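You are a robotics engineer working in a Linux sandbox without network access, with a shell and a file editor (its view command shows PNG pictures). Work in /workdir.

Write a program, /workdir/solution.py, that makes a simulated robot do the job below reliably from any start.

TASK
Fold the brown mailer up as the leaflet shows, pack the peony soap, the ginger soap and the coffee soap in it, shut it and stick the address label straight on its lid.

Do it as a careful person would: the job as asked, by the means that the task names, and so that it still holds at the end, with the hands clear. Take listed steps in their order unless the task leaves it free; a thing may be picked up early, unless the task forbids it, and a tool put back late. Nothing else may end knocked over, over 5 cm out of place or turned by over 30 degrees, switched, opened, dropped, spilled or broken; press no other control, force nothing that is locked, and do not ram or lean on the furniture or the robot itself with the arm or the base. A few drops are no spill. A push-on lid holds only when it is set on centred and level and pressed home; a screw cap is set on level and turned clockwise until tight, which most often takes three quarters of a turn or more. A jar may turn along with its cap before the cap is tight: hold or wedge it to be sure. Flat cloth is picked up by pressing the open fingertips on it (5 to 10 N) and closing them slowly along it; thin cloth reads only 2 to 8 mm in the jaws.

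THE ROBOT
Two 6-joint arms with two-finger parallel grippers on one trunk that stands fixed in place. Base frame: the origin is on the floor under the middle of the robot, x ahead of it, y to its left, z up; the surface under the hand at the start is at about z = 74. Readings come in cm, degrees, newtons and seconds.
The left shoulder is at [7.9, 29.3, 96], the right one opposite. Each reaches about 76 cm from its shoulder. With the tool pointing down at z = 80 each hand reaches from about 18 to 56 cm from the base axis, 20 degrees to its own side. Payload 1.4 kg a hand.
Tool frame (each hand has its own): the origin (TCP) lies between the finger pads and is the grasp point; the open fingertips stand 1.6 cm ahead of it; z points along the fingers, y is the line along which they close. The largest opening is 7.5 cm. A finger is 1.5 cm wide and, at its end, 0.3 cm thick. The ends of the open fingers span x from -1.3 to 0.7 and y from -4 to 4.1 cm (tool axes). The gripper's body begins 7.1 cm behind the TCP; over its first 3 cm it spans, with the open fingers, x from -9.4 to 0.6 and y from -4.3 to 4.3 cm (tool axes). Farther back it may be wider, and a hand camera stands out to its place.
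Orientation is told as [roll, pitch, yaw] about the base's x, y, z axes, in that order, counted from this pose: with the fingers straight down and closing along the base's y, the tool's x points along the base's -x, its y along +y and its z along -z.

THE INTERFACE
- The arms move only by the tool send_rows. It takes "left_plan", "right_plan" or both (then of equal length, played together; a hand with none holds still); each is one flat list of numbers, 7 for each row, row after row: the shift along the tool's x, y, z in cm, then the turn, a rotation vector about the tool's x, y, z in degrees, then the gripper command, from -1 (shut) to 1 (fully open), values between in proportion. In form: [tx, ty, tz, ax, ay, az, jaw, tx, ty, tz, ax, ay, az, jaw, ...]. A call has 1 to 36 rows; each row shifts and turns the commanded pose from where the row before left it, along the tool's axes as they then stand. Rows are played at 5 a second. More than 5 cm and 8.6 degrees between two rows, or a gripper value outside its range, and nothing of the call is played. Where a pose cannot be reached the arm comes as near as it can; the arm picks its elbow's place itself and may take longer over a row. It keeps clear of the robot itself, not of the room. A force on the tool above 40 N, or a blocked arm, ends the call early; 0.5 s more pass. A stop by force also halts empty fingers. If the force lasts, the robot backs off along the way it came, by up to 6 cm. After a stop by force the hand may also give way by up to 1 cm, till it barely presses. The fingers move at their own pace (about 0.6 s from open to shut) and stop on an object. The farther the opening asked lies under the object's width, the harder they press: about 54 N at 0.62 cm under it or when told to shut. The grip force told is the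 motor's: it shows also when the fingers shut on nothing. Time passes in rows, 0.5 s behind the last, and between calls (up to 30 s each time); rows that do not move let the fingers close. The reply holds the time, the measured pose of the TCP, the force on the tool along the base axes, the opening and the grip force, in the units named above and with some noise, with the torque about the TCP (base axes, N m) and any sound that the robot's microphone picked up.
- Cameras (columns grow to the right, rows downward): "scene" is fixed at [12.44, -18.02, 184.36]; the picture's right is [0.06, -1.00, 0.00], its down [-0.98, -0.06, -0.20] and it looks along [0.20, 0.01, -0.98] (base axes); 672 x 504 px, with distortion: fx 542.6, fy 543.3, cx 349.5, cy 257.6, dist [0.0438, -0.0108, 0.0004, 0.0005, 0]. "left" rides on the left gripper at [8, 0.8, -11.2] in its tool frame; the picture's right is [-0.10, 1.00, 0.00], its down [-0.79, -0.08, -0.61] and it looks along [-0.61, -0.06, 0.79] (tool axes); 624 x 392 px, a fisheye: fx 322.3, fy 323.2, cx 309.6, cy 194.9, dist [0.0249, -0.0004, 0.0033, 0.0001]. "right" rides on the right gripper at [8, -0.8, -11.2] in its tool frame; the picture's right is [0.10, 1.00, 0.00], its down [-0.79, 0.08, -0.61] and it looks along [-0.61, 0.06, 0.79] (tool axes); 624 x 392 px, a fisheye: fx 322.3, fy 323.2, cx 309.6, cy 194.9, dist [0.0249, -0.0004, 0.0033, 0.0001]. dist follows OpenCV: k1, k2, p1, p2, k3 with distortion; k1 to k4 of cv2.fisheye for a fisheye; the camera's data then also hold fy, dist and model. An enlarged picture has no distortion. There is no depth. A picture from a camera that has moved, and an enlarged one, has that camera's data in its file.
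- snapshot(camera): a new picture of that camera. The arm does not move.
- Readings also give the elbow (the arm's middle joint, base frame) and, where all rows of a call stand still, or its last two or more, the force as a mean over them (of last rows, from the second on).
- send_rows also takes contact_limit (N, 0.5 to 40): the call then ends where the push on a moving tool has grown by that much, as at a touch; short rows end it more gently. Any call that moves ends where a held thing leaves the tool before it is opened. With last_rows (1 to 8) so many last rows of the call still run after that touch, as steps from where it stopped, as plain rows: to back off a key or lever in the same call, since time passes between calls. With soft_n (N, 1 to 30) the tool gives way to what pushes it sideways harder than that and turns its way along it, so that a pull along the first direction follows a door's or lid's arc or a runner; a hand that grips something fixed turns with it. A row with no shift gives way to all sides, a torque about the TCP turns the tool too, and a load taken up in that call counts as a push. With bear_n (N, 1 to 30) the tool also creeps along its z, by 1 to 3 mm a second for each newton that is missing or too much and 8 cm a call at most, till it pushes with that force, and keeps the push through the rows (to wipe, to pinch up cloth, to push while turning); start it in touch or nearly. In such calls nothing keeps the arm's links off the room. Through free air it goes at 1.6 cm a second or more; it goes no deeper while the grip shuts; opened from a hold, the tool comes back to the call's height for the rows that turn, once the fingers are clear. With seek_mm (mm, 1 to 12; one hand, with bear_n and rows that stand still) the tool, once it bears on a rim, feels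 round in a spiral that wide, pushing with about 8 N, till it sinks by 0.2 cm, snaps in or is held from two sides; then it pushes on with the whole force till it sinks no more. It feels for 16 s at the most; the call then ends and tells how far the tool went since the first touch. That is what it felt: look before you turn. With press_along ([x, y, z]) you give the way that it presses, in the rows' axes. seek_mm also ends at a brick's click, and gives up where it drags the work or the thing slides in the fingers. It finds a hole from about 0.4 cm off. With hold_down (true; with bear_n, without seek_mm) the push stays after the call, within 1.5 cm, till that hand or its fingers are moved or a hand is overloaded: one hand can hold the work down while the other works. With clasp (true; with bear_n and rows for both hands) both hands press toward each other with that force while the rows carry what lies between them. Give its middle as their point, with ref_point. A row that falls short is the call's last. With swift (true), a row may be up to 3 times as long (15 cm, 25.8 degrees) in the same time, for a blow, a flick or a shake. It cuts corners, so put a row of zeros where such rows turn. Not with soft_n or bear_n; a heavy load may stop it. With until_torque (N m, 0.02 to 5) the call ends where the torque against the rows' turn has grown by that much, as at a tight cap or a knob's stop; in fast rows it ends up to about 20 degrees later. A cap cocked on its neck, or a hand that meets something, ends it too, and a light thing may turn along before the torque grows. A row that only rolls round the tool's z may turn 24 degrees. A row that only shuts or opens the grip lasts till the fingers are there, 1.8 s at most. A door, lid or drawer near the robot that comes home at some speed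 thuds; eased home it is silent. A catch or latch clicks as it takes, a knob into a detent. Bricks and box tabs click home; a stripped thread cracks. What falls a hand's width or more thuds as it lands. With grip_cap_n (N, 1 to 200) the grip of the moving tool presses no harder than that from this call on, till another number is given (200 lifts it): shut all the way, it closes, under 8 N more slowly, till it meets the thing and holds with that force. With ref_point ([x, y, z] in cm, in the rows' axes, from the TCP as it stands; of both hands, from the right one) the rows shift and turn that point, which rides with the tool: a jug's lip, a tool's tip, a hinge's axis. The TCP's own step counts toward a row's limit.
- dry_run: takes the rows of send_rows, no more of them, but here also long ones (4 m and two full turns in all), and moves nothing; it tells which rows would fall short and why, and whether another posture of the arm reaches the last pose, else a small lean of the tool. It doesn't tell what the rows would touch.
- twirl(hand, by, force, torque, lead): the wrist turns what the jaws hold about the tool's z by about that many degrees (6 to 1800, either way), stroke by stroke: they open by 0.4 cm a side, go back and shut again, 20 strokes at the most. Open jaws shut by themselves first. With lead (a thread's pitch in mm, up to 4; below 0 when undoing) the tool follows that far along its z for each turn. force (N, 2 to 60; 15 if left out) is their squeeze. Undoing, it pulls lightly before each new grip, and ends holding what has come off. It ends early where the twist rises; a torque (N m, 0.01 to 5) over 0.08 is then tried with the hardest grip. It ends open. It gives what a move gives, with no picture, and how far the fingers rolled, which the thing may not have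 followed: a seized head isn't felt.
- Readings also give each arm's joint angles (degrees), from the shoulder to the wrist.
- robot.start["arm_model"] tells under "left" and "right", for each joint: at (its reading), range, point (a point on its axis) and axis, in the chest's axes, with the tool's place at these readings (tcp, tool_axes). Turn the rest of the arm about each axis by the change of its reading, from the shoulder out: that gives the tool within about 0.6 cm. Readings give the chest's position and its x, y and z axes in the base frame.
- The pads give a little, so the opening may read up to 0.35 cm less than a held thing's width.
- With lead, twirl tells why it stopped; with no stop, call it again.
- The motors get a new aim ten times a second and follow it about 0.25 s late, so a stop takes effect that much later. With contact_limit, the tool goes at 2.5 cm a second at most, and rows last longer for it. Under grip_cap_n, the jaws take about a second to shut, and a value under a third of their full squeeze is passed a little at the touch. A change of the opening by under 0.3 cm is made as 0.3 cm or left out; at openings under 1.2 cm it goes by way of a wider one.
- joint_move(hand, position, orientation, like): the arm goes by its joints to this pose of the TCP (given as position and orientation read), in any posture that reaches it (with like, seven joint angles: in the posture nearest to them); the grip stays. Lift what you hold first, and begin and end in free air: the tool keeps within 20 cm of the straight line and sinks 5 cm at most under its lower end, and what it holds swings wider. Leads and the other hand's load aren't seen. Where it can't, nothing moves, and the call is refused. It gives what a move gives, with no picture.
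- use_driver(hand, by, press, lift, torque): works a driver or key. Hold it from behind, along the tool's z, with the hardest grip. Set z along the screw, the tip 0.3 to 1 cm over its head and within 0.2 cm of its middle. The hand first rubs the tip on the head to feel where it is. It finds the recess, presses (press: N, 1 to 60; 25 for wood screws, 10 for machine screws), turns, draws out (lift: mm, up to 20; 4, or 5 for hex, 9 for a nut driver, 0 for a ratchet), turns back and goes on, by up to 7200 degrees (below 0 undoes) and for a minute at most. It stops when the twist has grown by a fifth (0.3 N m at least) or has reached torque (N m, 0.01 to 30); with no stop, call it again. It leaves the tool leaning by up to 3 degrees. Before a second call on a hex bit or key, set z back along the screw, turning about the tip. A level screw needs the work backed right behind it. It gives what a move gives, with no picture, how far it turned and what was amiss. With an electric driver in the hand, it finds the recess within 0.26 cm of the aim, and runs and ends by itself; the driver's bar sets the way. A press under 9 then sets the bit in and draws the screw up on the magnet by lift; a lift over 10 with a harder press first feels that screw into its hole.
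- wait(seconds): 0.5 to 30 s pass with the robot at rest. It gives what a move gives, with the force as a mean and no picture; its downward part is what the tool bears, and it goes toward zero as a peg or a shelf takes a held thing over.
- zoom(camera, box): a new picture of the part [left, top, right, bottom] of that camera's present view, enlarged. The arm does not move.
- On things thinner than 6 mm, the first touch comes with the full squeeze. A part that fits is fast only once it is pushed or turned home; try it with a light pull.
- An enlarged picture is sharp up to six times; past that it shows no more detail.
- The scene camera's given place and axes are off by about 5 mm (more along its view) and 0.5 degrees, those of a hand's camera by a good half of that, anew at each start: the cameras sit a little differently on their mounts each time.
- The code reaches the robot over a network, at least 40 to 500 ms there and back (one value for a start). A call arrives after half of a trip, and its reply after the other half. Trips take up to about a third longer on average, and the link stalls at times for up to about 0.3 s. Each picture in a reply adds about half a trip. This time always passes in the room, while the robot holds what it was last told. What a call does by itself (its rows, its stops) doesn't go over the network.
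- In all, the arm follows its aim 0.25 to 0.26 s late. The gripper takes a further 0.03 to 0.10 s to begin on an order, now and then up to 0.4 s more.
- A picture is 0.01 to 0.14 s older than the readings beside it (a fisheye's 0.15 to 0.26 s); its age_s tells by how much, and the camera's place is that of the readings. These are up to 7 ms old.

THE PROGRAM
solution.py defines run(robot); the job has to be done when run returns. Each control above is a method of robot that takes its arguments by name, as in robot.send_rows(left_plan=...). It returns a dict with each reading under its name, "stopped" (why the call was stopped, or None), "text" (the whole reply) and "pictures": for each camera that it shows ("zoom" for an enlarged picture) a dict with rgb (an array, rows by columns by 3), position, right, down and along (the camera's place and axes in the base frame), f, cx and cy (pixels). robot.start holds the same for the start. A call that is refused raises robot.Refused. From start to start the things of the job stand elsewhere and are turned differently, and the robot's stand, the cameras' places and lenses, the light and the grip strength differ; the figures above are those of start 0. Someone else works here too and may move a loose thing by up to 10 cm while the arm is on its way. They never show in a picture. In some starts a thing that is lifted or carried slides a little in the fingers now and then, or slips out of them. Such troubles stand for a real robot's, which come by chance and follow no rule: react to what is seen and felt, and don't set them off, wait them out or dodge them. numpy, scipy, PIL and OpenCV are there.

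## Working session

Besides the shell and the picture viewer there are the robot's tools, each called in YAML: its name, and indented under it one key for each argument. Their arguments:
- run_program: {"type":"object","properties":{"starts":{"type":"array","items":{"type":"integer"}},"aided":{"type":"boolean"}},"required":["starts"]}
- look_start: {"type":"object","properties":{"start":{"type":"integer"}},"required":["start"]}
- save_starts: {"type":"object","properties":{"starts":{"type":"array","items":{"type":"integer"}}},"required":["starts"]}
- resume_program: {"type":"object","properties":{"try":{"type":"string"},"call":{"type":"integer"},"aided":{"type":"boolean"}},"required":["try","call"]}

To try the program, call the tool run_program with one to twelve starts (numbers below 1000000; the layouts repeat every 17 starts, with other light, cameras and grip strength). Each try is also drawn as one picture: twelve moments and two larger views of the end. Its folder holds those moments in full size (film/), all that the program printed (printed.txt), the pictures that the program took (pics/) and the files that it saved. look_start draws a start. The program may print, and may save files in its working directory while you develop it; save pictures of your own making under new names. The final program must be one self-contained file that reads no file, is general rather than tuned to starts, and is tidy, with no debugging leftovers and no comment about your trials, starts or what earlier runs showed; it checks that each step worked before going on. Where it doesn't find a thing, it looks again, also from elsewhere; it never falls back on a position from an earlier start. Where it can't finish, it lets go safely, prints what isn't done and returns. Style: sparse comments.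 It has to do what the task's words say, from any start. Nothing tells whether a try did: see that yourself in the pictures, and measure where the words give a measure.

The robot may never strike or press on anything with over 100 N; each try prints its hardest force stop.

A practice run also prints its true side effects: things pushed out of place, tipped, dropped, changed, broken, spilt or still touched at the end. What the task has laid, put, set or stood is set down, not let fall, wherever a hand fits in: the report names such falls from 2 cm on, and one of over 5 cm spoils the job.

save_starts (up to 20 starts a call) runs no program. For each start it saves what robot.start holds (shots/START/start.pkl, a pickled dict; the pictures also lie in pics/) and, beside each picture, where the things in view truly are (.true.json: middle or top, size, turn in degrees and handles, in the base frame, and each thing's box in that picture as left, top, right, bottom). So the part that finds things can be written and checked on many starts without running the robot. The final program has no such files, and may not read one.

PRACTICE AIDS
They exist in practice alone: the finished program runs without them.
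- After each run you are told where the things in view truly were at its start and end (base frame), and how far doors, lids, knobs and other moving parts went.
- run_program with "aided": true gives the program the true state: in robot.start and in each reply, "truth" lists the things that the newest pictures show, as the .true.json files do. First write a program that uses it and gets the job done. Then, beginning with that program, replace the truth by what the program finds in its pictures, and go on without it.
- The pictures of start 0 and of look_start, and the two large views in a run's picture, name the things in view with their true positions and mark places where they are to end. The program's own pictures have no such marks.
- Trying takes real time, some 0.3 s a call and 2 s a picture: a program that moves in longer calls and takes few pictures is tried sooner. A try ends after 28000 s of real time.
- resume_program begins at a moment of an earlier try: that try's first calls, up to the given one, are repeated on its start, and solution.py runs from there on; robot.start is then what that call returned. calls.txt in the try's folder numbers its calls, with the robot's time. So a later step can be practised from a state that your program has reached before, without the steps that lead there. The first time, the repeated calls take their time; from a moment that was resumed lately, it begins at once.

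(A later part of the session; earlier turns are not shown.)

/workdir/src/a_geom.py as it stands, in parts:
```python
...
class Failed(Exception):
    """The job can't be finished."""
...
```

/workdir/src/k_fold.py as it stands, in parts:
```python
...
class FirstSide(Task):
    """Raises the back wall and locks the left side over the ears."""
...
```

View /tmp/endv2.png

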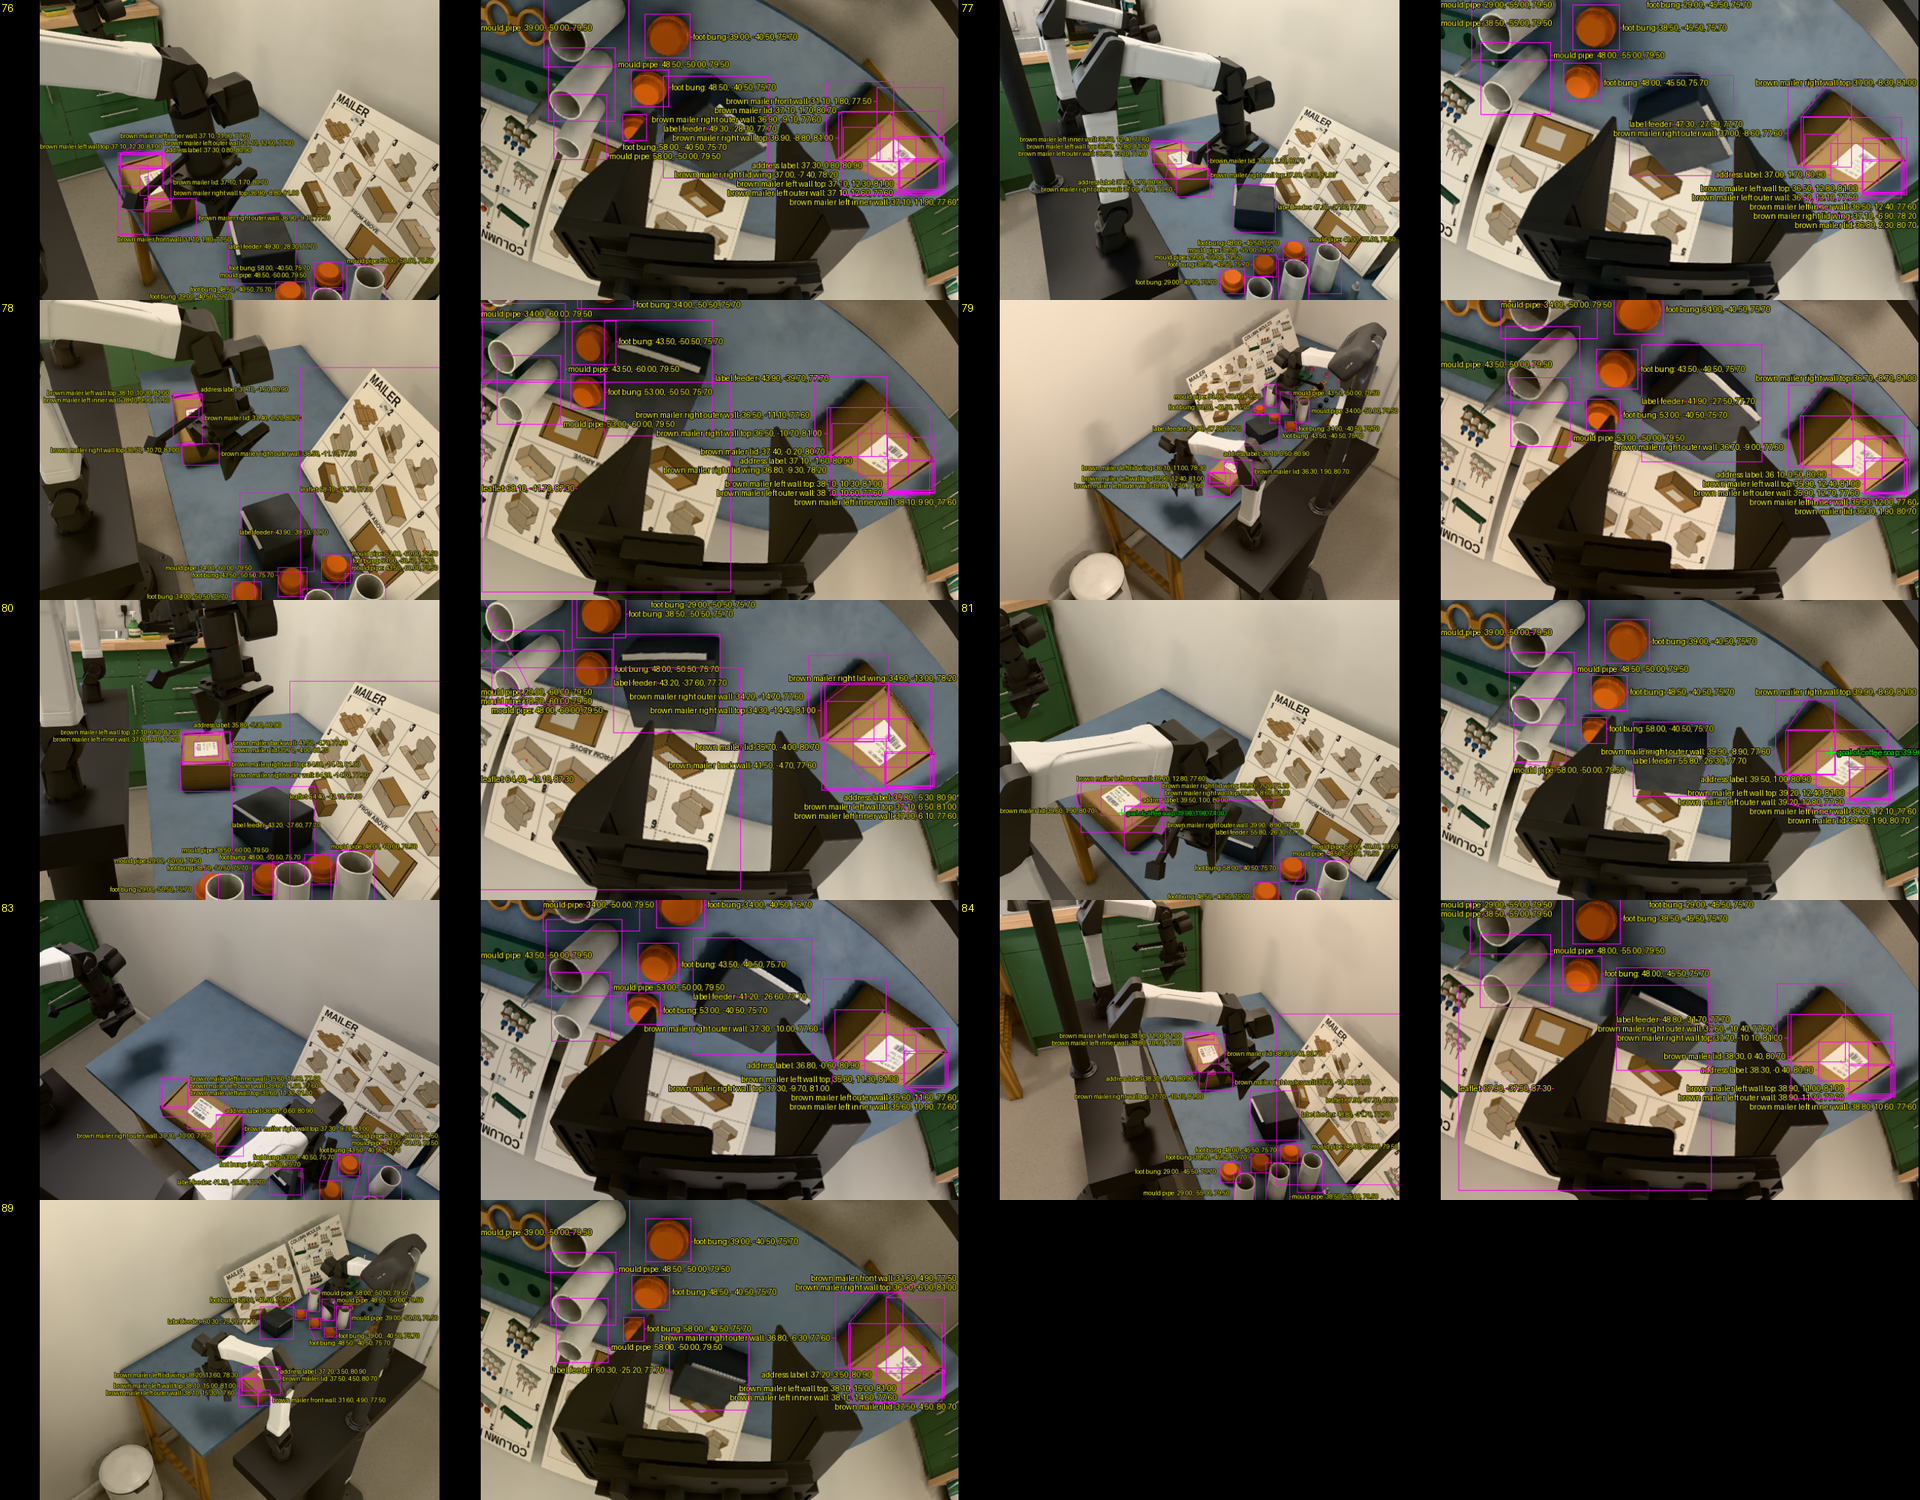

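```bash
cd /workdir; cat build.sh; ls exp; cat exp/all.py; cat src/i_move.py src/y_main.py; ls src; cat src/z_*.py 2>/dev/null | head -150
```

```text
#!/bin/bash
# build.sh exp/file.py [resume checkpoint] : sources + dev helpers + experiment -> solution.py
cd /workdir; cat src/[a-y]_*.py dev.py exp/h.py $1 > solution.py; python3 -m py_compile solution.py
if [ -n "$2" ]; then echo $2 > resume.txt; else rm -f resume.txt; fi
all.py
e1.py
e10.py
e11.py
e12.py
e13.py
e14.py
e15.py
e16.py
e17.py
e18.py
e19.py
e2.py
e20.py
e21.py
e22.py
e23.py
e24.py
e25.py
e26.py
e27.py
e28.py
e29.py
e3.py
e30.py
e31.py
e32.py
e33.py
e34.py
e35.py
e36.py
e37.py
e38.py
e4.py
e40.py
e41.py
e42.py
e43.py
e44.py
e45.py
e5.py
e6.py
e7.py
e8.py
e9.py
h.py
h_old.py
lock.py
probe_arms.py
row.py
import traceback
def run(robot):
    job,tasks,resumed=begin(robot)
    try:
        if not resumed:
            survey(job)
            print('found',spot_of(job.place),{k:v.round(1) for k,v in job.soaps.items()},spot_of(job.label),job.room.front,job.room.left)
            ckpt(job,tasks,'survey')
        work(job,tasks)
        job.rest(*HANDS)
        print('ALL DONE',show=True)
    except Exception:
        print(traceback.format_exc());print(traceback.format_exc().strip().split('\n')[-1],show=True)
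    pickle.dump(LOG,open('log.pkl','wb'))


PLACES = spots((33, 48, 1.5), (-8, 24, 2), (-25, 25, 5))
MOVE_COST = 9.0
BASE_CORNERS = box_corners((-HALF_X, HALF_X), (-HALF_Y, HALF_Y), (0,))


def outline(shape):
    return edge_points(shape)[::5]


class Task:
    """A part of the job. It can be done in several ways; keys are the hand poses that a way depends on."""

    shape, ways, tries, tried, apart = {}, [None], 4, (), 17
    soap = mapped = None
    overhang = 0.0

    def ease(self, job, where):
        """For each way and each spot of the mailer, how much there is to spare."""
        room = np.minimum(job.room.clearance(laid_at(where, outline(self.shape))) + 0.5,
                          job.room.inset(laid_at(where, BASE_CORNERS)).min(axis=1) + self.overhang)
        return np.minimum([job.ease(self.keys(way), where, apart=self.apart) for way in self.ways], 6 * room)

    def way(self, job, spot):
        """The easiest way; those that were tried in vain count less."""
        tried = [sum(way is other for other in self.tried) for way in self.ways]
        return self.ways[np.argmax(self.ease(job, spot[None])[:, 0] - 2.5 * np.array(tried))]


def soaps_covered(job, shape, where, stuck):
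    """How many soaps would be in the way, for each spot of the mailer. Those that can't be moved count far more."""
    points = laid_at(where, np.vstack([outline(shape), (0, HALF_Y + 1 if shape else INNER_END + 2, 0)]))
    return np.sum([(soap_block(spot).distance(points).min(axis=1) < 1.8) * (20 if kind in stuck else 1)
                   for kind, spot in job.soaps.items()], axis=0)


def plan(job, tasks, stuck, toll):
    """A spot for the mailer for each task, with room to spare and few moves, and whether to move now, which costs toll."""
    here = spot_of(job.place)
    where = np.vstack([here, PLACES])
    apart = norm((where[:, None] - where) * (1, 1, 0.3))
    cost, onward, covered = np.zeros(len(where)), [], {}
    for task in tasks[::-1]:
        if len(task.shape) not in covered:
            covered[len(task.shape)] = 7 * soaps_covered(job, task.shape, where, stuck)
        moving = (apart > 0) * ((toll if task is tasks[0] else MOVE_COST) + 0.15 * apart)
        moving += covered[len(task.shape)] * ((apart > 0) | (task is tasks[0]))
        if task.mapped is None:
            task.mapped = task.ease(job, PLACES).max(axis=0)
        ease = np.r_[task.ease(job, here[None]).max(), task.mapped]
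        cost = cost + 0.12 * (EASY - ease) ** 2 + 8 * np.maximum(0, 4 - ease) + 0.02 * norm((where - (39, 1, 0)) * (1, 1, 0.5))
        if job.locked and task.soap in job.soaps:
            cost = cost + 6 * np.clip(3 - soap_access(job, task.soap, where), 0, 10)
        total = cost + moving
        cost = total.min(axis=1)
        onward.append(total.argmin(axis=1))
    chosen = [0]
    for step in onward[::-1]:
        chosen.append(step[chosen[-1]])
    return where[chosen[1:]], chosen[1] != 0


def route_to(job, target):
    """Spots along a way for the mailer to a target, round whatever stands on the table."""
    start = spot_of(job.place)
    vias = spots((-9, 9, 3), (-9, 9, 3), (0, 1, 0.125))
    vias = vias * (1, 1, 0) + start + (target - start) * np.column_stack([0.5 + 0 * vias[:, :2], vias[:, 2]])
    s = np.linspace(0, 1, 13)[:, None, None]
    routes = np.swapaxes(np.vstack([start + s * (vias - start), vias + s[1:] * (target - vias)]), 0, 1)
    spare = np.minimum(job.room.clearance(laid_at(routes, outline(job.angles))),
                       job.room.inset(laid_at(routes, BASE_CORNERS)).min(axis=-1) + 2)
    lacking = np.maximum(0, np.minimum(2.5, np.linspace(spare[0, 0], spare[0, -1], spare.shape[1])) - spare)
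    steps = norm(np.diff(routes, axis=1) * (1, 1, 0.35))
    return routes[np.argmin(steps.sum(axis=1) + 0.5 * (steps ** 2).sum(axis=1) + 3 * (lacking ** 2).sum(axis=1))]


def slide_blank(job, route):
    """Slides the blank under two fingertips, as far along a route as they can take it in one stroke."""
    handles = [(0, 14), (0, -14), (1, 8), (1, -8)]
    flat = max(job.angles.values()) < 8
    if flat:
        handles += [(0, 21), (0, -21), (0, 0), (-9, 7), (-9, -7), (9, 12), (9, -12), (18, 7), (18, -7), (18, 0), (26, 0)]
    tips = laid_at(route, [(*handle, CARD) for handle in handles])
    strokes = {}
    for hand in HANDS:
        strokes[hand] = []
        for k in range(len(handles)):
            options = []
            for lean in (10, 19, 30)[:2 + flat]:
                R = tilted(0, lean, -50)
                where = tips[:, k] * (1, 1, 0)
                ease = np.minimum(job.ease([(hand, touch(0.6 * EZ, R, 0))], where), 5 * job.room.inset(where))
                options.append((np.minimum.accumulate(ease), R))
            strokes[hand].append(max(options, key=lambda option: option[0].clip(0, 8).sum()))

    def reach(pair):
        a, b = pair
        ease = np.minimum(strokes["left"][a][0], strokes["right"][b][0])
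        return np.sum(np.minimum.accumulate(np.minimum(ease, 5 * (tips[:, a, 1] - tips[:, b, 1] - 19))) > 5)

    pair = max(np.ndindex(len(handles), len(handles)), key=reach)
    count, pair = reach(pair), dict(zip(HANDS, pair))
    if count < 2:
        raise Failed("the blank lies out of reach")

    def pressing(hand, n, force=(0, 0, 0)):
        R = Step(pose(R=strokes[hand][pair[hand]][1])).mirrored(SIDE[hand]).T[:3, :3]
        return touch(tips[n, pair[hand]], R, 0, force=force)

    job.travel({h: job.local(h, lifted(pressing(h, 0), 9 * EZ, OPEN)) for h in HANDS})
    before = job.place
    if not job.look(*HANDS) or norm(job.place[:3, 3] - before[:3, 3]) > 2:
        return
    tips = apply(job.place @ inv(before), tips[:1]) * np.linspace(1, 0, len(tips))[:, None, None] \
        + tips - tips[:1] * np.linspace(1, 0, len(tips))[:, None, None]
    job.arms.move({h: [lifted(pressing(h, 0), z * EZ) for z in (4, 1.2)] for h in HANDS}, speed=12, rest=1)
    job.arms.move({h: [pressing(h, 0), pressing(h, 0, -5 * EZ)] for h in HANDS}, speed=4, rest=1)
    held = [apply(inv(job.place) @ job.arms[h].at, (0.3, 0, 1.6)) for h in HANDS]
    marks = np.unique(np.r_[np.arange(0, count, 3), count - 1])
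    job.arms.move({h: [pressing(h, b, 2.3 * unit(tips[b, pair[h]] - tips[a, pair[h]]) - 5 * EZ) for a, b in zip(marks, marks[1:])]
                   for h in HANDS}, speed=7, rest=2)
    S(job, 'slid', HANDS)
    ends = [apply(job.arms[h].at, (0.3, 0, 1.6)) for h in HANDS]
    turn = atan2(*(ends[0] - ends[1])[1::-1]) - atan2(*(held[0] - held[1])[1::-1])
    job.track.place = on_table(*(np.mean(ends, axis=0) - rot(EZ, turn) @ np.mean(held, axis=0))[:2], turn)
    job.arms.move({h: [Step(job.arms[h].at, 0), Step(shifted(job.arms[h].at, 3 * EZ), 0),
                       Step(shifted(job.arms[h].at, 10 * EZ), OPEN)] for h in HANDS}, speed=14, rest=2)
    job.track.may_have_moved(1, 4)
    job.look(*HANDS)


def at_side(y, z, tilt, lean, opening, force=(0, 0)):
    """The step with the inner fingertip at a place in the box's cross-section."""
    return touch((0.3 + (lean - 12) / 16, y, z), rot(EX, -tilt) @ tilted(0, lean, 0), opening, -1, (0, *force))


def astride_side(z, opening, press=0.0):
    """The step with a side wall between the fingers, leant so far that the palm reaches the wall's top."""
    return Step(at_side(10.5 - opening / 2, z, 0, 46, opening).T, opening, -press * EZ, (0.4, 0, -7))


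def take_wall(job, hand):
    """Grips a locked side wall. Returns whether it is between the fingers."""
    job.travel({hand: astride_side(9.5, 4.5)})
    job.move({hand: [astride_side(6, 3.5), astride_side(2.6, 2.8)]}, speed=10, rest=1)
    job.arms.grip({hand: 0})
    S(job, 'wall', [hand])
    return job.arms[hand].width > 0.45


def let_go(job, hands, opening=3.5, by=8 * EZ):
    steps = {h: Step(job.at(h), opening) for h in hands}
    job.move({h: [job.step(h).toward(Step(step.T, job.step(h).opening), x) for x in (0.4, 0.8, 1, 1)]
              + [step, step, lifted(step, by)] for h, step in steps.items()}, speed=14)


def oversee(job, moved=(0.6, 2), shapes=()):
    job.travel(both(OVERSEE))
    job.track.may_have_moved(*moved)
    return job.look(*HANDS, shapes=shapes)


def carry_box(job, route):
    """Slides the box along a route by a locked side wall."""
    hand = job.locked[0]
    job.rest(OTHER[hand])
    if take_wall(job, hand):
        grasp = inv(job.place) @ job.arms[hand].at
        job.arms.move({hand: [on_table(*spot) @ grasp for spot in route[6::6]]}, speed=10, spin=20, rest=2)
        job.track.place = on_table(*spot_of(job.arms[hand].at @ inv(grasp)))
        seat_again(job, hand, 20)
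    let_go(job, [hand])
    oversee(job, (1, 3))


def beside_box(away=0.0, push=0.0):
    return at_side(HALF_Y + 0.3 + away, 3.8, 22, 14, 0, (-push, 0))


def clasp_box(job, route):
    """Slides the shut box along a route between the two hands."""
    job.travel(both(lifted(beside_box(2), 6 * EZ)))
    job.move(both([beside_box(1.5), beside_box(0.3), beside_box(), beside_box(0, 6)]), speed=8, rest=1)
    job.arms.move({h: [beside_box(0, 6).mirrored(SIDE[h]).placed(on_table(*spot)) for spot in route[6::6]] for h in HANDS},
                  speed=7, spin=15, rest=2)
    job.track.place = on_table(*route[-1])
    job.move(both([beside_box(), beside_box(2), lifted(beside_box(2), 6 * EZ)]), speed=10)
    oversee(job, (1, 3))


def all_tasks():
    tasks = [pry_front()] + [pry(side) for side in HANDS for pry in (pry_back_ear, pry_side)] + [stand_front()]
    tasks += [TurnInFrontEar(side) for side in HANDS] + [stand_back_ear(side) for side in HANDS]
    return tasks + [FirstSide(), SecondSide()] + [Pack(kind) for kind in SOAPS] + [CloseRow(), TuckIn(), PressLid(), Label()]


def free_hands(job):
    """Sets down a soap that is held, lets go of everything and lifts the hands clear."""
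    arms = job.arms
    for hand in HANDS:
        arms.anchor(hand)
    if arms["left"].step.opening == 0 and holds_soap(job):
        T = arms["left"].at
        arms.move({"left": shifted(T, (TABLE + 1.5 - T[2, 3]) * EZ)}, speed=5, contact_limit=10)
    loose = {h: Step(arms[h].at, min(OPEN, arms[h].width + 2)) for h in HANDS}
    arms.move({h: [step] * 3 + [lifted(step, EZ * max(2, TABLE + 16 - step.T[2, 3]))] for h, step in loose.items()},
              speed=8, grip_cap_n=200)
    arms.move({h: Step(shifted(arms[h].goal, SIDE[h] * 6 * EY), OPEN) for h in HANDS})


def search_mailer(job):
    """Looks for the mailer from high up, from one place after another."""
    views = []
    for step in SURVEY[1:]:
        job.arms.move({h: lifted(step, 6 * EZ).mirrored(SIDE[h]) for h in HANDS}, rest=3)
        views += [job.picture(h) for h in HANDS]
        spot, score = find_mailer(views, job.angles)
        if score > 0.4 and abs(wrap(spot[2] - heading(job.place))) < 60:
            job.track.place = on_table(*spot)
            job.track.may_have_moved(1.5, 4)
            job.track.fit(views)
            return
    raise Failed("the mailer was not found")


def work(job, tasks):
    """Tries the first task that isn't done, till none is left."""
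    while todo := [task for task in tasks if not task.done(job)]:
        task = todo[0]
        if task.tries == 0:
            raise Failed(task.trouble)
        task.tries -= 1
        try:
            make_room(job, todo)
            if not job.calibrated:
                calibrate(job)
                ckpt(job, tasks, 'calibrated')
            way = task.way(job, spot_of(job.place))
            S(job, f'* {task.trouble} way {[w is way for w in task.ways].index(True)} ease {task.ease(job, spot_of(job.place)[None]).max():.0f} at {spot_of(job.place)}', [])
            task.tried += (way,)
            task.attempt(job, way)
        except (Lost, job.robot.Refused):
            S(job, '!! ' + __import__("traceback").format_exc(), [])
            free_hands(job)
            search_mailer(job)
        ckpt(job, tasks, task)


def report(job):
    undone = ["folding the mailer"] * (len(job.locked) < 2)
    undone += [f"packing the {kind} soap" for kind in SOAPS if kind not in job.packed]
    undone += ["shutting the lid"] * (not PressLid().done(job)) + ["sticking the label on"] * (not job.labelled)
    print(f"Not done: {', '.join(undone)}." if undone else "The mailer is folded, packed, shut and labelled.")


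def run(robot):
    job = Job(robot)
    try:
        survey(job)
        work(job, all_tasks())
        job.rest(*HANDS)
    except (Failed, robot.Refused) as trouble:
        print(f"Stopped: {trouble}.")
        with contextlib.suppress(robot.Refused):
            free_hands(job)
    report(job)
a_geom.py
b_camera.py
c_robot.py
d_mailer.py
e_track.py
f_find.py
g_room.py
h_job.py
i_move.py
j_soap.py
k_fold.py
l_shut.py
m_label.py
y_main.py
```

```bash
cd /workdir; cat src/h_job.py; cat final.py
```

```text
def facing(along, closing):
    """Tool axes for fingers that point along one direction and close along another."""
    z = unit(along)
    y = unit(closing - z * dot(z, np.asarray(closing, float)))
    return np.column_stack([np.cross(y, z), y, z])


def tilted(yaw=0.0, lean=0.0, toward=0.0):
    """Tool axes: fingers down, turned by yaw, then leant so that they point toward a compass direction."""
    return rot(rot(EZ, toward) @ -EY, lean) @ rot(EZ, yaw) @ TOOL_DOWN


def tip_of(T, opening, finger):
    """Where a fingertip (1 or -1 along the tool's y, 0 for the middle) is."""
    return apply(T, (0.3, finger * (opening / 2 + 0.12) if finger else 0, 1.6))


def touch(place, R, opening=None, finger=0, force=(0, 0, 0), torque=(0, 0, 0)):
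    """The step that puts a fingertip at a place."""
    tip = tip_of(np.eye(4), opening, finger)
    return Step(pose(np.asarray(place, float) - R @ tip, R), opening, force, tip, torque)


def lifted(step, by, opening=None):
    return Step(shifted(step.T, by), step.opening if opening is None else opening)


def backed(step, by, opening=None):
    return lifted(step, -by * step.T[:3, 2], opening)


def both(path):
    return dict.fromkeys(HANDS, path)


def sweep(start, end, step=10):
    return np.linspace(start, end, int(np.ceil(abs(end - start) / step)) + 1)


def own(hand, name):
    """A panel's name, given its name in the mirror image that the hand's steps are written in."""
    return re.sub("left|right", lambda m: hand if m.group() == "left" else OTHER[hand], name)


def off_trunk(hand, step, where):
    """How far a hand stays ahead of the robot's trunk, for each of many spots of the step's frame."""
    parts = hand_parts(hand, 0)
    whole, palm = (laid_at(where, apply(step.T, points))[..., 0].min(axis=1) for points in (np.vstack(parts), parts[4]))
    return np.minimum(whole - 14, palm - 18.4)


PARK = touch((2, 16, 13), tilted(-80, 22, -85), OPEN)
OVERSEE = touch((-3, 17, 12), tilted(-30, 27, -40), OPEN)
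REST = touch((33, 34, 95), tilted(-20, 10, 0), OPEN)
SURVEY = [touch((32, 19, 97), tilted(-30, 10, 0), OPEN), touch((42, 30, 94), tilted(-85, 26, 0), OPEN),
          touch((42, 35, 95), tilted(0, 14, 0), OPEN), touch((40, 45, 93), tilted(-70, 28, 35), OPEN),
          touch((47, 25, 96), tilted(-40, 30, 0), OPEN), touch((30, 38, 95), tilted(-50, 8, 0), OPEN)]
SOAP_SPOTS = spots((18, 76, 1.2), (-14, 56, 1.2), (0, 165, 15))
LABEL_SPOTS = spots((22, 64, 1.5), (-54, -8, 1.5), (-60, 60, 10))
SOAPS = ("peony", "ginger", "coffee")
EASY = 14.0


class Job:
    """What is known of the things on the table, and the means to look and move in the mailer's frame.

    Steps in that frame are written for the left hand and mirrored for the right.
    """

    def __init__(self, robot):
        self.robot = robot
        self.arms = Arms(robot)
        self.track = Tracker(self.arms)
        self.room = self.label = self.packing = None
        self.soaps, self.locked, self.packed, self.shifts, self.misses = {}, [], [], [], []
        self.calibrated = self.in_row = self.labelled = False

    @property
    def place(self):
        return self.track.place

    @property
    def angles(self):
        return self.track.angles

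    def picture(self, hand):
        return View(hand, self.robot.snapshot(camera=hand)["pictures"][hand], self.arms)

    def glance(self, *hands, moved=(0.5, 2), shapes=()):
        """Refines the estimate of a mailer that a hand holds."""
        self.track.may_have_moved(*moved)
        self.track.fit([self.picture(hand) for hand in hands], shapes)

    def look(self, *hands, shapes=()):
        """Brings the mailer's estimate up to date. Returns False where it lay somewhere else than expected."""
        self.views = [self.picture(hand) for hand in hands]
        spot = spot_of(self.place)
        where = spots_round(spot, 12, 1.5, 24, 4)
        scores = mailer_scores(self.views, self.place, self.angles, where)
        near = scores[np.all(np.abs(where - spot) < (2, 2, 5), axis=1)].max()
        if scores.max() < 0.1:
            raise Lost
        stayed = near > 0.65 * scores.max() or scores.max() < 0.2
        where = spots_round(where[np.argmax(scores)], 1.5, 0.5, 4, 1)
        outlined = on_table(*where[np.argmax(mailer_scores(self.views, self.place, self.angles, where))])
        if stayed:
            trials = [(self.place, (0, 0), (), 0), (outlined, (1, 3), (), 0.15), (self.place, (0.3, 1), hands, 0.19)]
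        else:
            trials = [(outlined, (1, 3), (), 0), (outlined, (1, 3), hands, 0.15)]
        self.track.fit_best(self.views, shapes, trials)
        S(self, 'seek %.2f %.2f' % (near, scores.max()), [])
        return stayed

    def measure(self, hand, name, angles):
        self.look(hand, shapes=[{name: a} for a in angles])
        return self.angles[name]

    def move(self, paths, **options):
        paths = {h: [step.mirrored(SIDE[h]) for step in as_steps(p)] for h, p in paths.items()}
        return self.arms.move(paths, self.place, **options)

    def local(self, hand, step):
        """A step in the base frame as it is written in the mailer's."""
        return step.placed(inv(self.place)).mirrored(SIDE[hand])

    def at(self, hand):
        return self.local(hand, Step(self.arms[hand].at)).T

    def step(self, hand):
        return self.local(hand, self.arms[hand].step)

    def travel(self, goals, height=9.5):
        """Moves hands over the mailer, with the fingertips at least this high on the way."""
        paths = {}
        for hand, goal in goals.items():
            if self.arms[hand].adrift:
                self.arms.anchor(hand)
            here = Step(self.at(hand), self.arms[hand].step.opening)
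            if np.any(gap(self.step(hand).T, goal.T) > (0.3, 1)) or here.opening != goal.opening:
                paths[hand] = [lifted(s, EZ * max(0, height + 1.6 - s.T[2, 3])) for s in (here, goal)] + [goal]
        if paths:
            self.move(paths, rest=2)

    def rest(self, *hands):
        self.travel({h: self.local(h, REST.mirrored(SIDE[h])) for h in hands})

    def margin(self, hand, path):
        return min(self.arms[hand].margin(self.place @ step.mirrored(SIDE[hand]).T) for step in as_steps(path))

    def reach(self, hand, steps):
        """How much steps in the base frame have to spare, as in ease, with nothing but the robot itself in the way."""
        return min(min(self.arms[hand].margin(step.T), 5 * off_trunk(hand, step, np.zeros((1, 3)))[0]) for step in steps)

    def ease(self, keys, where, blocks=(), apart=0):
        """How much hand poses have to spare, for each of many spots of their frame: in degrees of joint travel,
        with a centimetre of room counted as five degrees. Any two of them are to keep the forearms so far apart."""
        frames, least = on_table(*where.T), np.full(len(where), EASY)
        keys = [(hand, step.mirrored(SIDE[hand])) for hand, step in keys]
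        for hand, step in keys:
            least = np.minimum(least, self.arms[hand].margin(frames @ step.T))
        for hand, step in keys:
            live = least > -15
            points = laid_at(where[live], apply(step.T, hand_points(hand, step.opening)))
            spare = 5 * np.minimum(self.room.clearance(points, blocks), off_trunk(hand, step, where[live]))
            for tip in (tip_of(step.T, step.opening, finger) for finger in (1, -1)):
                if tip[2] < 0.55:
                    inset = self.room.inset(laid_at(where[live], [tip])[:, 0])
                    spare = np.minimum(spare, 5 * np.maximum(inset, -inset - 1.5))
            least[live] = np.minimum(least[live], spare)
        live = least > -15
        limbs = [[self.arms[h].kin.limb(frames[live] @ step.T) for hand, step in keys if hand == h and apart] for h in HANDS]
        for left, right in itertools.product(*limbs):
            gaps = norm(left[:, :, None] - right[:, None])
            nearest = np.minimum(gaps[:, :4].min(axis=(1, 2)), gaps[..., :4].min(axis=(1, 2)))
            least[live] = np.minimum(least[live], 5 * (nearest - apart))
        return least


def sight_soaps(job, views, kinds):
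    """Notes where the wanted soaps lie, each from the picture that shows it best."""
    seen = [find_soaps(view, view.without(job.place, job.angles), SOAP_SPOTS) for view in views]
    for kind in kinds:
        fits = [found[kind] for found in seen if kind in found]
        if fits:
            job.soaps[kind] = max(fits, key=lambda fit: fit[0])[1]


def sight_label(view, where):
    """The label's pose on its feeder and how well it fits."""
    spot, score = find_label(view, where)
    T, share = fit_label(view, shifted(on_table(*spot), LABEL_Z * EZ), vec(2, 2, 0.5, 1.5, 1.5, 8))
    return T, score * share


def survey(job):
    """Looks the table over till the blank, the soaps and the label are found."""
    job.arms.move({h: shifted(job.arms[h].goal, 2 * EZ) for h in HANDS})
    views, placed, labels = [], False, []
    for k, step in enumerate(SURVEY + [lifted(step, vec(-3, 5, 3)) for step in SURVEY]):
        job.arms.move({h: step.mirrored(SIDE[h]) for h in HANDS}, rest=3)
        views += [job.picture(h) for h in HANDS]
        if k < 2:
            continue
        if not placed:
            spot, score = find_mailer(views, {})
            if score < 0.4:
                continue
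            placed, job.track.place = True, on_table(*spot)
            for hand in HANDS:
                job.track.fit_mount(hand, [view for view in views if view.source == hand])
            job.track.fit(views)
        fresh = views[2 * len(labels):]
        sight_soaps(job, fresh[::2], [kind for kind in SOAPS if kind not in job.soaps])
        labels += [sight_label(view, LABEL_SPOTS) for view in fresh[1::2]]
        job.label, fit = max(labels, key=lambda label: label[1])
        if len(job.soaps) == len(SOAPS) and fit > 0.33:
            job.room = Room(views, job.place, job.soaps.values(), job.label)
            return
    raise Failed("the blank, the label or a soap was not found")


def calibrate(job):
    """Looks at the blank from close by in several postures, to learn the arms' errors."""
    for yaw, lean, *tip in ((-80, 15, 0, 17, 12), (-20, 10, -1, 14, 11), (-110, 30, 2, 13, 10), (-60, 20, 1, 16, 12)):
        job.travel(both(touch(tip, tilted(yaw, lean, -60), OPEN)))
        job.look(*HANDS)
    job.calibrated = True
import glob,re
s=''.join(open(f).read() for f in sorted(glob.glob('/workdir/src/[a-y]_*.py')))
s=''.join(l for l in s.splitlines(True) if not re.match(r'\s*(S|ckpt|tab)\(',l))
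compile(s,'solution.py','exec')
open('/workdir/final_solution.py','w').write(s)
print(len(s.splitlines()),'lines; longest',max(map(len,s.splitlines())))
```

```bash
cd /workdir; cat dev.py exp/h.py | head -150; ./build.sh exp/all.py; ls resume.txt
```

```text
# development helpers (not part of the final program)
import pickle, time as _time, json as _json, os as _os
np.set_printoptions(precision=3, suppress=True, linewidth=200)
LONG={'left front ear':'left front ear','right front ear':'right front ear','left back ear':'left back ear','right back ear':'right back ear','left outer wall':'left outer','right outer wall':'right outer','left wall top':'left top','right wall top':'right top','left inner wall':'left inner','right inner wall':'right inner','front wall':'front','back wall':'back','lid':'lid','tuck flap':'tuck','left lid wing':'left wing','right lid wing':'right wing'}
def short(n): return ''.join(w[0] for w in n.split()) if ' ' in n else n[0].upper()
def truth_of(reply): return {t['name']:t for t in reply.get('truth',[]) or []}
def true_angles(reply): return {LONG[n[13:]]:t['now'] for n,t in truth_of(reply).items() if n[13:] in LONG and 'now' in t}
def true_box(reply):
    t=truth_of(reply).get('brown mailer')
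    if not t: return None
    B=on_table(*t['centre'][:2],t['yaw']+90)
    ax=[np.cross(t2['axis'],EZ) if n[13:]=='front wall' else None for n,t2 in truth_of(reply).items() if n[13:]=='front wall']
    return B
def fmt_angles(a): return ' '.join(f'{short(k)}{v:.0f}' for k,v in sorted(a.items()) if abs(v)>=.5)
def notes_of(r): return ' '.join('|'+l[:170] for l in r.get('text','').split('\n') if l.strip() and not l.startswith(('time','left_','right_','chest','left joints','right joints','stops so far')))
def overlay(view,path=None,arms=None):
    im=np.ascontiguousarray(view.camera.rgb.copy())
    if view.hidden is not None:
        cs,_=cv2.findContours(view.hidden,cv2.RETR_LIST,cv2.CHAIN_APPROX_NONE);cv2.drawContours(im,cs,-1,(255,0,255),1)
    im=cv2.resize(im,None,fx=2,fy=2,interpolation=cv2.INTER_CUBIC)
    for uv,n,d,w in zip(*getattr(view,'last',[])):
        c=(0,255,0) if w>.2 and abs(d)<1.5 else (255,0,0)
        cv2.circle(im,tuple(np.int32((uv*2+.5)*8)),12,c,-1,cv2.LINE_AA,3)
    if path: cv2.imwrite(path,im[...,::-1])
    return im
class _P(pickle.Pickler):
    def persistent_id(s,o): return o.__name__ if isinstance(o,type) and globals().get(o.__name__) is o and o.__name__!='Rotation' else None
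class _U(pickle.Unpickler):
    def persistent_load(s,n): return globals()[n]
def dump(o,p):
    with open(p,'wb') as f: _P(f).dump(o)
def load(p): return _U(open(p,'rb')).load()

def exerted(self, point=(0.3, 0, 1.6)):
    """The force at a point of the hand that best explains how far the joints are held back."""
    J = self.jacobian(self.q)
    J = J[:3] + np.cross(J[3:].T, self.read[:3, :3] @ point).T
    behind = self.kin.solve(self.aim)[0] - self.q - self.BIAS - 0.7 * self.LAG * self.way
    return np.linalg.lstsq((J / self.STIFFNESS / self.LAG).T, behind / self.LAG, rcond=None)[0]

Arm.exerted=exerted

import builtins as _b
_LOGF=[None]
def print(*a,flush=False,show=False,**k):
    if _LOGF[0] is None: _LOGF[0]=open('log.txt','w')
    _b.print(*a,file=_LOGF[0],flush=True,**k)
    if show: _b.print(*a,**k)

class Counted:
    def __init__(s,r,n=0): s.r=r;s.n=n;s.start=r.start;s.Refused=r.Refused;s.truth=r.start.get('truth');s.known={}
    def __getattr__(s,k):
        def f(**kw):
            s.n+=1;rep=getattr(s.r,k)(**kw)
            if 'truth' in rep: s.truth=rep['truth']
            return rep
        return f
def tru(J): return {'truth':J.robot.truth}
def ckpt(J,tasks,task):
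    r=J.robot;J.robot=J.arms.robot=None;J.arms.reply={k:v for k,v in J.arms.reply.items() if k!='pictures'};J.ncalls=r.n
    views=J.__dict__.pop('views',None)
    dump((J.__dict__,[(t.tries,t.mapped) for t in tasks]),f'ck_{r.n}.pkl');J.robot=J.arms.robot=r;J.views=views
    np.save(f'ck_{r.n}.npy',key_of(J.arms.reply))
    print(f'== call {r.n} t{J.arms.reply["time"]:.0f}',task if isinstance(task,str) else ('ok' if task.done(J) else 'NOT DONE'),flush=True)
def key_of(r): return np.r_[r['time']/30,r['left_joint angles'],r['right_joint angles']]
def begin(robot):
    import glob
    tasks=all_tasks()
    if robot.start['time']<1: return Job(Counted(robot)),tasks,False
    name=min(sorted(glob.glob('/workdir/runs/*/ck_*.npy'))[::-1],key=lambda f:norm(np.load(f)-key_of(robot.start)).round(1))
    print('resumed from',name,norm(np.load(name)-key_of(robot.start)),show=True)
    J=Job.__new__(Job);d,tt=load(name[:-3]+'pkl');J.__dict__.update(d)
    J.robot=J.arms.robot=Counted(robot,J.ncalls)
    return J,tasks,name.split('runs/')[1][:-4]
def S(J,tag,hands=HANDS,finger=0):
    out=[tag]
    for h in hands:
        A=J.arms[h];s=SIDE[h];T=J.at(h);G=Step(inv(J.place)@A.goal).mirrored(s).T
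        tip=vec(.3,finger*(A.width/2+.12),1.6);tg=vec(.3,finger*(A.step.opening/2+.12),1.6)
        out.append(f"{h[0]}{apply(T,tip).round(1)} e{(apply(T,tg)-apply(G,tg)).round(1)}{twist_between(G,T)[3:].round()} x{(J.place[:3,:3].T@A.exerted(tip*(1,s,1))*(1,s,1)).round()} w{A.width:.1f}"+(f" g{J.arms.reply[h+'_gripper_force']:.0f}" if J.arms.reply.get(h+'_gripper_force',0)>2 else ''))
    t=truth_of(tru(J)).get('brown mailer')
    if t:
        D=inv(J.place)@on_table(*t['centre'][:2],t['yaw']+90)
        out.append(f"M{D[:2,3].round(1)} {heading(D):.0f}"+(f" tilt{t['tilt']} z{t['centre'][2]}" if t['tilt'] or t['centre'][2]>74.25 else ''))
    print(re.sub(r'\s+',' ',' '.join(out)),fmt_angles({k:v for k,v in true_angles(tru(J)).items() if abs(v-SHOWN.get(k,0))>1.5}),notes_of(J.arms.reply),flush=True)
    SHOWN.update({k:v for k,v in true_angles(tru(J)).items() if abs(v-SHOWN.get(k,0))>1.5})
SHOWN={}
_look=Job.look
RAW={}
_view=View.__init__
def grab(s,source,picture,arms): RAW[source]=picture;_view(s,source,picture,arms)
View.__init__=grab
_fit=Tracker.fit
def logged_fit(T,views,shapes=()):
    r=T.arms.robot;T.arms.robot=None;T.arms.reply={k:v for k,v in T.arms.reply.items() if k!='pictures'}
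    if len(views)<3 and not _os.path.exists(f'look_{r.n:03d}.pkl'): dump(dict(track=T,raw={v.source:RAW[v.source] for v in views},truth=r.truth,shapes=shapes),f'look_{r.n:03d}.pkl')
    T.arms.robot=r
    found=_fit(T,views,shapes);ta=true_angles({'truth':r.truth});B=true_box({'truth':r.truth})
    print(f'  look{r.n}','%.2f'%found,spot_of(T.place).round(1),'' if B is None else (spot_of(B)-spot_of(T.place)).round(1),' '.join(f'{short(k)}{T.angles[k]:.0f}/{v:.0f}' for k,v in ta.items() if abs(v-T.angles[k])>2.5),flush=True)
    return found
Tracker.fit=logged_fit
def cheat(J,sigma=1.5):
    J.track.expect(true_angles(tru(J)),sigma)
_corr=Arm.correct
VERB=[0]
def corr(s):
    if VERB[0]: print('   settle',s.name[0],'%.2f'%s.miss(),s.kin.solve(s.reading_for(s.goal,0.))[0]-(s.q-s.PLAY*s.push()),s.way)
    _corr(s)
Arm.correct=corr
LOG=[]
_note=Arms.note
def note(s,reply):
    _note(s,reply)
    LOG.append({h:dict(aim=s[h].aim,read=s[h].read,goal=s[h].goal,way=s[h].way,f=reply[h+'_wrist_force'],t=reply[h+'_torque'],q=reply[h+'_joint angles'],w=s[h].width) for h in HANDS})
    LOG[-1]['text']=notes_of(reply)
    if reply.get('stopped') or 'as far as' in reply['text']: print('  !!',s.robot.n,notes_of(reply),flush=True)
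Arms.note=note
def allang(J,tag,srcs=('scene','left','right')):
    a={}
    for s in srcs:
        J.robot.snapshot(camera=s);a.update(true_angles(tru(J)))
    print('   ',tag,' '.join(f'{short(k)}{v:.1f}' for k,v in sorted(a.items())),flush=True)
def tab(J,hand):
    a=true_angles(tru(J));k=[hand+x for x in(' outer',' top',' inner')]
    if all(x in a for x in k):
        p=apply(fold({'left'+x[len(hand):]:a[x] for x in k})['left inner'],(0,INNER_END,CARD/2));print('      tab %.2f %.2f'%(p[1],p[2]),[a[x] for x in k],flush=True)

def snap(J,name,*cams):
    for c in cams or ('scene','left','right'):
        cv2.imwrite(f'{name}_{c}.png',J.robot.snapshot(camera=c)['pictures'][c]['rgb'][...,::-1])
def variant():
    import fcntl
    with open('/workdir/variant.txt','r+') as f:
        fcntl.flock(f,fcntl.LOCK_EX);k=int(f.read());f.seek(0);f.write(str(k+1));f.truncate()
    return k
ls: cannot access 'resume.txt': No such file or directory
```

```bash
cd /workdir; cat > exp/ears.py <<'E'
def _enough(self,job,way): raise Failed('enough')
FirstSide.attempt=_enough
E
cat exp/all.py >> exp/ears.py; ./build.sh exp/ears.py
```

```text
(no output)
```

run_program:
  starts: [82,99]
  aided: true

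```text
start 82: the program ran to its end; ended at 586 s after 259 calls; force stops 0; side effects: none; picture: runs/103_start82/film.png
truly, at the start (base frame, cm): brown mailer middle [46.9, 9.3, 74.1], turned -67.0 degrees; peony soap middle [70.5, 37.5, 75.0], turned 160.0 degrees; brown mailer inside top [47.3, 9.5, 74.3], turned -67.0 degrees; ginger soap middle [57.1, 38.4, 75.0], turned 2.0 degrees; coffee soap middle [46.6, 37.9, 75.0], turned -8.0 degrees; address label middle [43.8, -19.2, 81.6], turned -123.0 degrees; brown mailer front wall middle [38.4, 5.6, 74.1], turned to 0.0 degrees (shut 90.0, open 0.0); brown mailer right front ear middle [43.7, -6.4, 74.1], turned to -0.0 degrees (shut 90.0, open 0.0); brown mailer left front ear middle [33.3, 17.7, 74.1], turned to -0.0 degrees (shut 90.0, open 0.0); brown mailer right outer wall middle [52.6, -3.7, 74.1], turned to -0.0 degrees (shut 90.0, open 0.0); label feeder middle [48.3, -22.1, 77.7], turned -123.0 degrees; brown mailer right wall top middle [54.1, -7.2, 74.1], turned to 0.0 degrees (shut 90.0, open 0.0); brown mailer left outer wall middle [41.2, 22.4, 74.1], turned to -0.0 degrees (shut 90.0, open 0.0); brown mailer right inner wall middle [55.5, -10.5, 74.1], turned to 0.0 degrees (shut 90.0, open 0.0); brown mailer left wall top middle [39.7, 25.8, 74.1], turned to 0.0 degrees (shut 90.0, open 0.0); brown mailer left inner wall middle [38.3, 29.2, 74.1], turned to 0.0 degrees (shut 90.0, open 0.0)
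truly, at the end (base frame, cm): brown mailer middle [42.6, 8.2, 74.2], turned -102.0 degrees; peony soap middle [70.5, 37.5, 75.0], turned 160.0 degrees; brown mailer inside top [42.9, 8.2, 74.3], turned -102.0 degrees; ginger soap middle [61.2, 41.9, 75.0], turned -30.0 degrees; coffee soap middle [49.1, 42.3, 75.0], turned -10.0 degrees; address label middle [43.8, -19.2, 81.6], turned -123.0 degrees; brown mailer right front ear middle [37.1, -1.2, 77.5], turned to 92.9 degrees (shut 90.0, open 0.0); brown mailer left front ear middle [41.4, 19.1, 77.5], turned to 92.3 degrees (shut 90.0, open 0.0); brown mailer left outer wall middle [45.6, 22.2, 74.1], turned to -0.0 degrees (shut 90.0, open 0.0); brown mailer right outer wall middle [39.5, -5.7, 74.1], turned to -0.0 degrees (shut 90.0, open 0.0); brown mailer right wall top middle [38.8, -9.3, 74.2], turned to 0.2 degrees (shut 90.0, open 0.0); brown mailer right inner wall middle [38.0, -12.7, 75.5], turned to 23.5 degrees (shut 90.0, open 0.0); brown mailer left wall top middle [46.4, 25.8, 74.2], turned to 0.2 degrees (shut 90.0, open 0.0); brown mailer left inner wall middle [47.1, 29.1, 75.5], turned to 23.3 degrees (shut 90.0, open 0.0); brown mailer left back ear middle [53.6, 16.1, 76.8], turned to 99.7 degrees (shut 90.0, open 0.0); brown mailer right back ear middle [49.4, -3.6, 76.8], turned to 97.0 degrees (shut 90.0, open 0.0)
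truly, parts that move: brown mailer front wall turns from 90 (shut) to 0 (open) degrees: 0 at the start, 0 to 158.5 on the way, 88.1 at the end; brown mailer right front ear turns from 90 (shut) to 0 (open) degrees: -0 at the start, -72.7 to 172 on the way, 92.9 at the end; brown mailer left front ear turns from 90 (shut) to 0 (open) degrees: -0 at the start, -72.7 to 172 on the way, 92.3 at the end; brown mailer right outer wall turns from 90 (shut) to 0 (open) degrees: -0 at the start, -0.1 to 0.2 on the way, -0 at the end; brown mailer right wall top turns from 90 (shut) to 0 (open) degrees: 0 at the start, -0.6 to 2.2 on the way, 0.2 at the end; brown mailer left outer wall turns from 90 (shut) to 0 (open) degrees: -0 at the start, -0.1 to 0.1 on the way, -0 at the end; brown mailer right inner wall turns from 90 (shut) to 0 (open) degrees: 0 at the start, 0 to 57.7 on the way, 23.5 at the end; brown mailer left wall top turns from 90 (shut) to 0 (open) degrees: 0 at the start, -0.8 to 3 on the way, 0.2 at the end
<run_path>.Failed: enough

start 99: the program ran to its end; ended at 494 s after 216 calls; force stops 0; side effects: none; picture: runs/103_start99/film.png
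truly, at the start (base frame, cm): brown mailer middle [46.9, 9.3, 74.1], turned -67.0 degrees; peony soap middle [70.5, 37.5, 75.0], turned 160.0 degrees; brown mailer inside top [47.3, 9.5, 74.3], turned -67.0 degrees; ginger soap middle [57.1, 38.4, 75.0], turned 2.0 degrees; coffee soap middle [46.6, 37.9, 75.0], turned -8.0 degrees; address label middle [43.8, -19.2, 81.6], turned -123.0 degrees; brown mailer front wall middle [38.4, 5.6, 74.1], turned to 0.0 degrees (shut 90.0, open 0.0); brown mailer right front ear middle [43.7, -6.4, 74.1], turned to -0.0 degrees (shut 90.0, open 0.0); brown mailer left front ear middle [33.3, 17.7, 74.1], turned to -0.0 degrees (shut 90.0, open 0.0); brown mailer right outer wall middle [52.6, -3.7, 74.1], turned to -0.0 degrees (shut 90.0, open 0.0); label feeder middle [48.3, -22.1, 77.7], turned -123.0 degrees; brown mailer right wall top middle [54.1, -7.2, 74.1], turned to 0.0 degrees (shut 90.0, open 0.0); brown mailer left outer wall middle [41.2, 22.4, 74.1], turned to -0.0 degrees (shut 90.0, open 0.0); brown mailer right inner wall middle [55.5, -10.5, 74.1], turned to 0.0 degrees (shut 90.0, open 0.0); brown mailer left inner wall middle [38.3, 29.2, 74.1], turned to 0.0 degrees (shut 90.0, open 0.0); brown mailer left wall top middle [39.7, 25.8, 74.1], turned to 0.0 degrees (shut 90.0, open 0.0)
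truly, at the end (base frame, cm): brown mailer middle [41.9, 9.7, 74.2], turned -99.0 degrees; peony soap middle [70.5, 37.5, 75.0], turned 160.0 degrees; brown mailer inside top [42.3, 9.7, 74.3], turned -99.0 degrees; ginger soap middle [60.8, 42.1, 75.0], turned -30.0 degrees; coffee soap middle [74.5, 29.1, 75.0], turned 14.0 degrees; address label middle [43.8, -19.2, 81.6], turned -123.0 degrees; brown mailer right front ear middle [36.9, 0.0, 77.5], turned to 92.3 degrees (shut 90.0, open 0.0); brown mailer left front ear middle [40.2, 20.5, 77.5], turned to 92.5 degrees (shut 90.0, open 0.0); brown mailer left back ear middle [52.5, 18.2, 76.8], turned to 99.8 degrees (shut 90.0, open 0.0); brown mailer right inner wall middle [38.5, -11.4, 75.5], turned to 24.1 degrees (shut 90.0, open 0.0); brown mailer right outer wall middle [39.6, -4.4, 74.1], turned to -0.0 degrees (shut 90.0, open 0.0); brown mailer right wall top middle [39.0, -8.0, 74.2], turned to 0.2 degrees (shut 90.0, open 0.0); brown mailer left outer wall middle [44.1, 23.8, 74.1], turned to -0.0 degrees (shut 90.0, open 0.0); brown mailer left wall top middle [44.7, 27.5, 74.2], turned to 0.1 degrees (shut 90.0, open 0.0); brown mailer left inner wall middle [45.3, 30.8, 75.4], turned to 22.7 degrees (shut 90.0, open 0.0); brown mailer right back ear middle [49.3, -1.8, 76.8], turned to 96.4 degrees (shut 90.0, open 0.0)
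truly, parts that move: brown mailer front wall turns from 90 (shut) to 0 (open) degrees: 0 at the start, 0 to 159.1 on the way, 87.7 at the end; brown mailer right front ear turns from 90 (shut) to 0 (open) degrees: -0 at the start, -74 to 172 on the way, 92.3 at the end; brown mailer left front ear turns from 90 (shut) to 0 (open) degrees: -0 at the start, -74 to 172 on the way, 92.5 at the end; brown mailer right outer wall turns from 90 (shut) to 0 (open) degrees: -0 at the start, -0.1 to 0.2 on the way, -0 at the end; brown mailer right wall top turns from 90 (shut) to 0 (open) degrees: 0 at the start, -0.7 to 2.7 on the way, 0.2 at the end; brown mailer left outer wall turns from 90 (shut) to 0 (open) degrees: -0 at the start, -0.1 to 0.1 on the way, -0 at the end; brown mailer right inner wall turns from 90 (shut) to 0 (open) degrees: 0 at the start, 0 to 57.6 on the way, 24.1 at the end; brown mailer left inner wall turns from 90 (shut) to 0 (open) degrees: 0 at the start, 0 to 56.1 on the way, 22.7 at the end
<run_path>.Failed: enough
```

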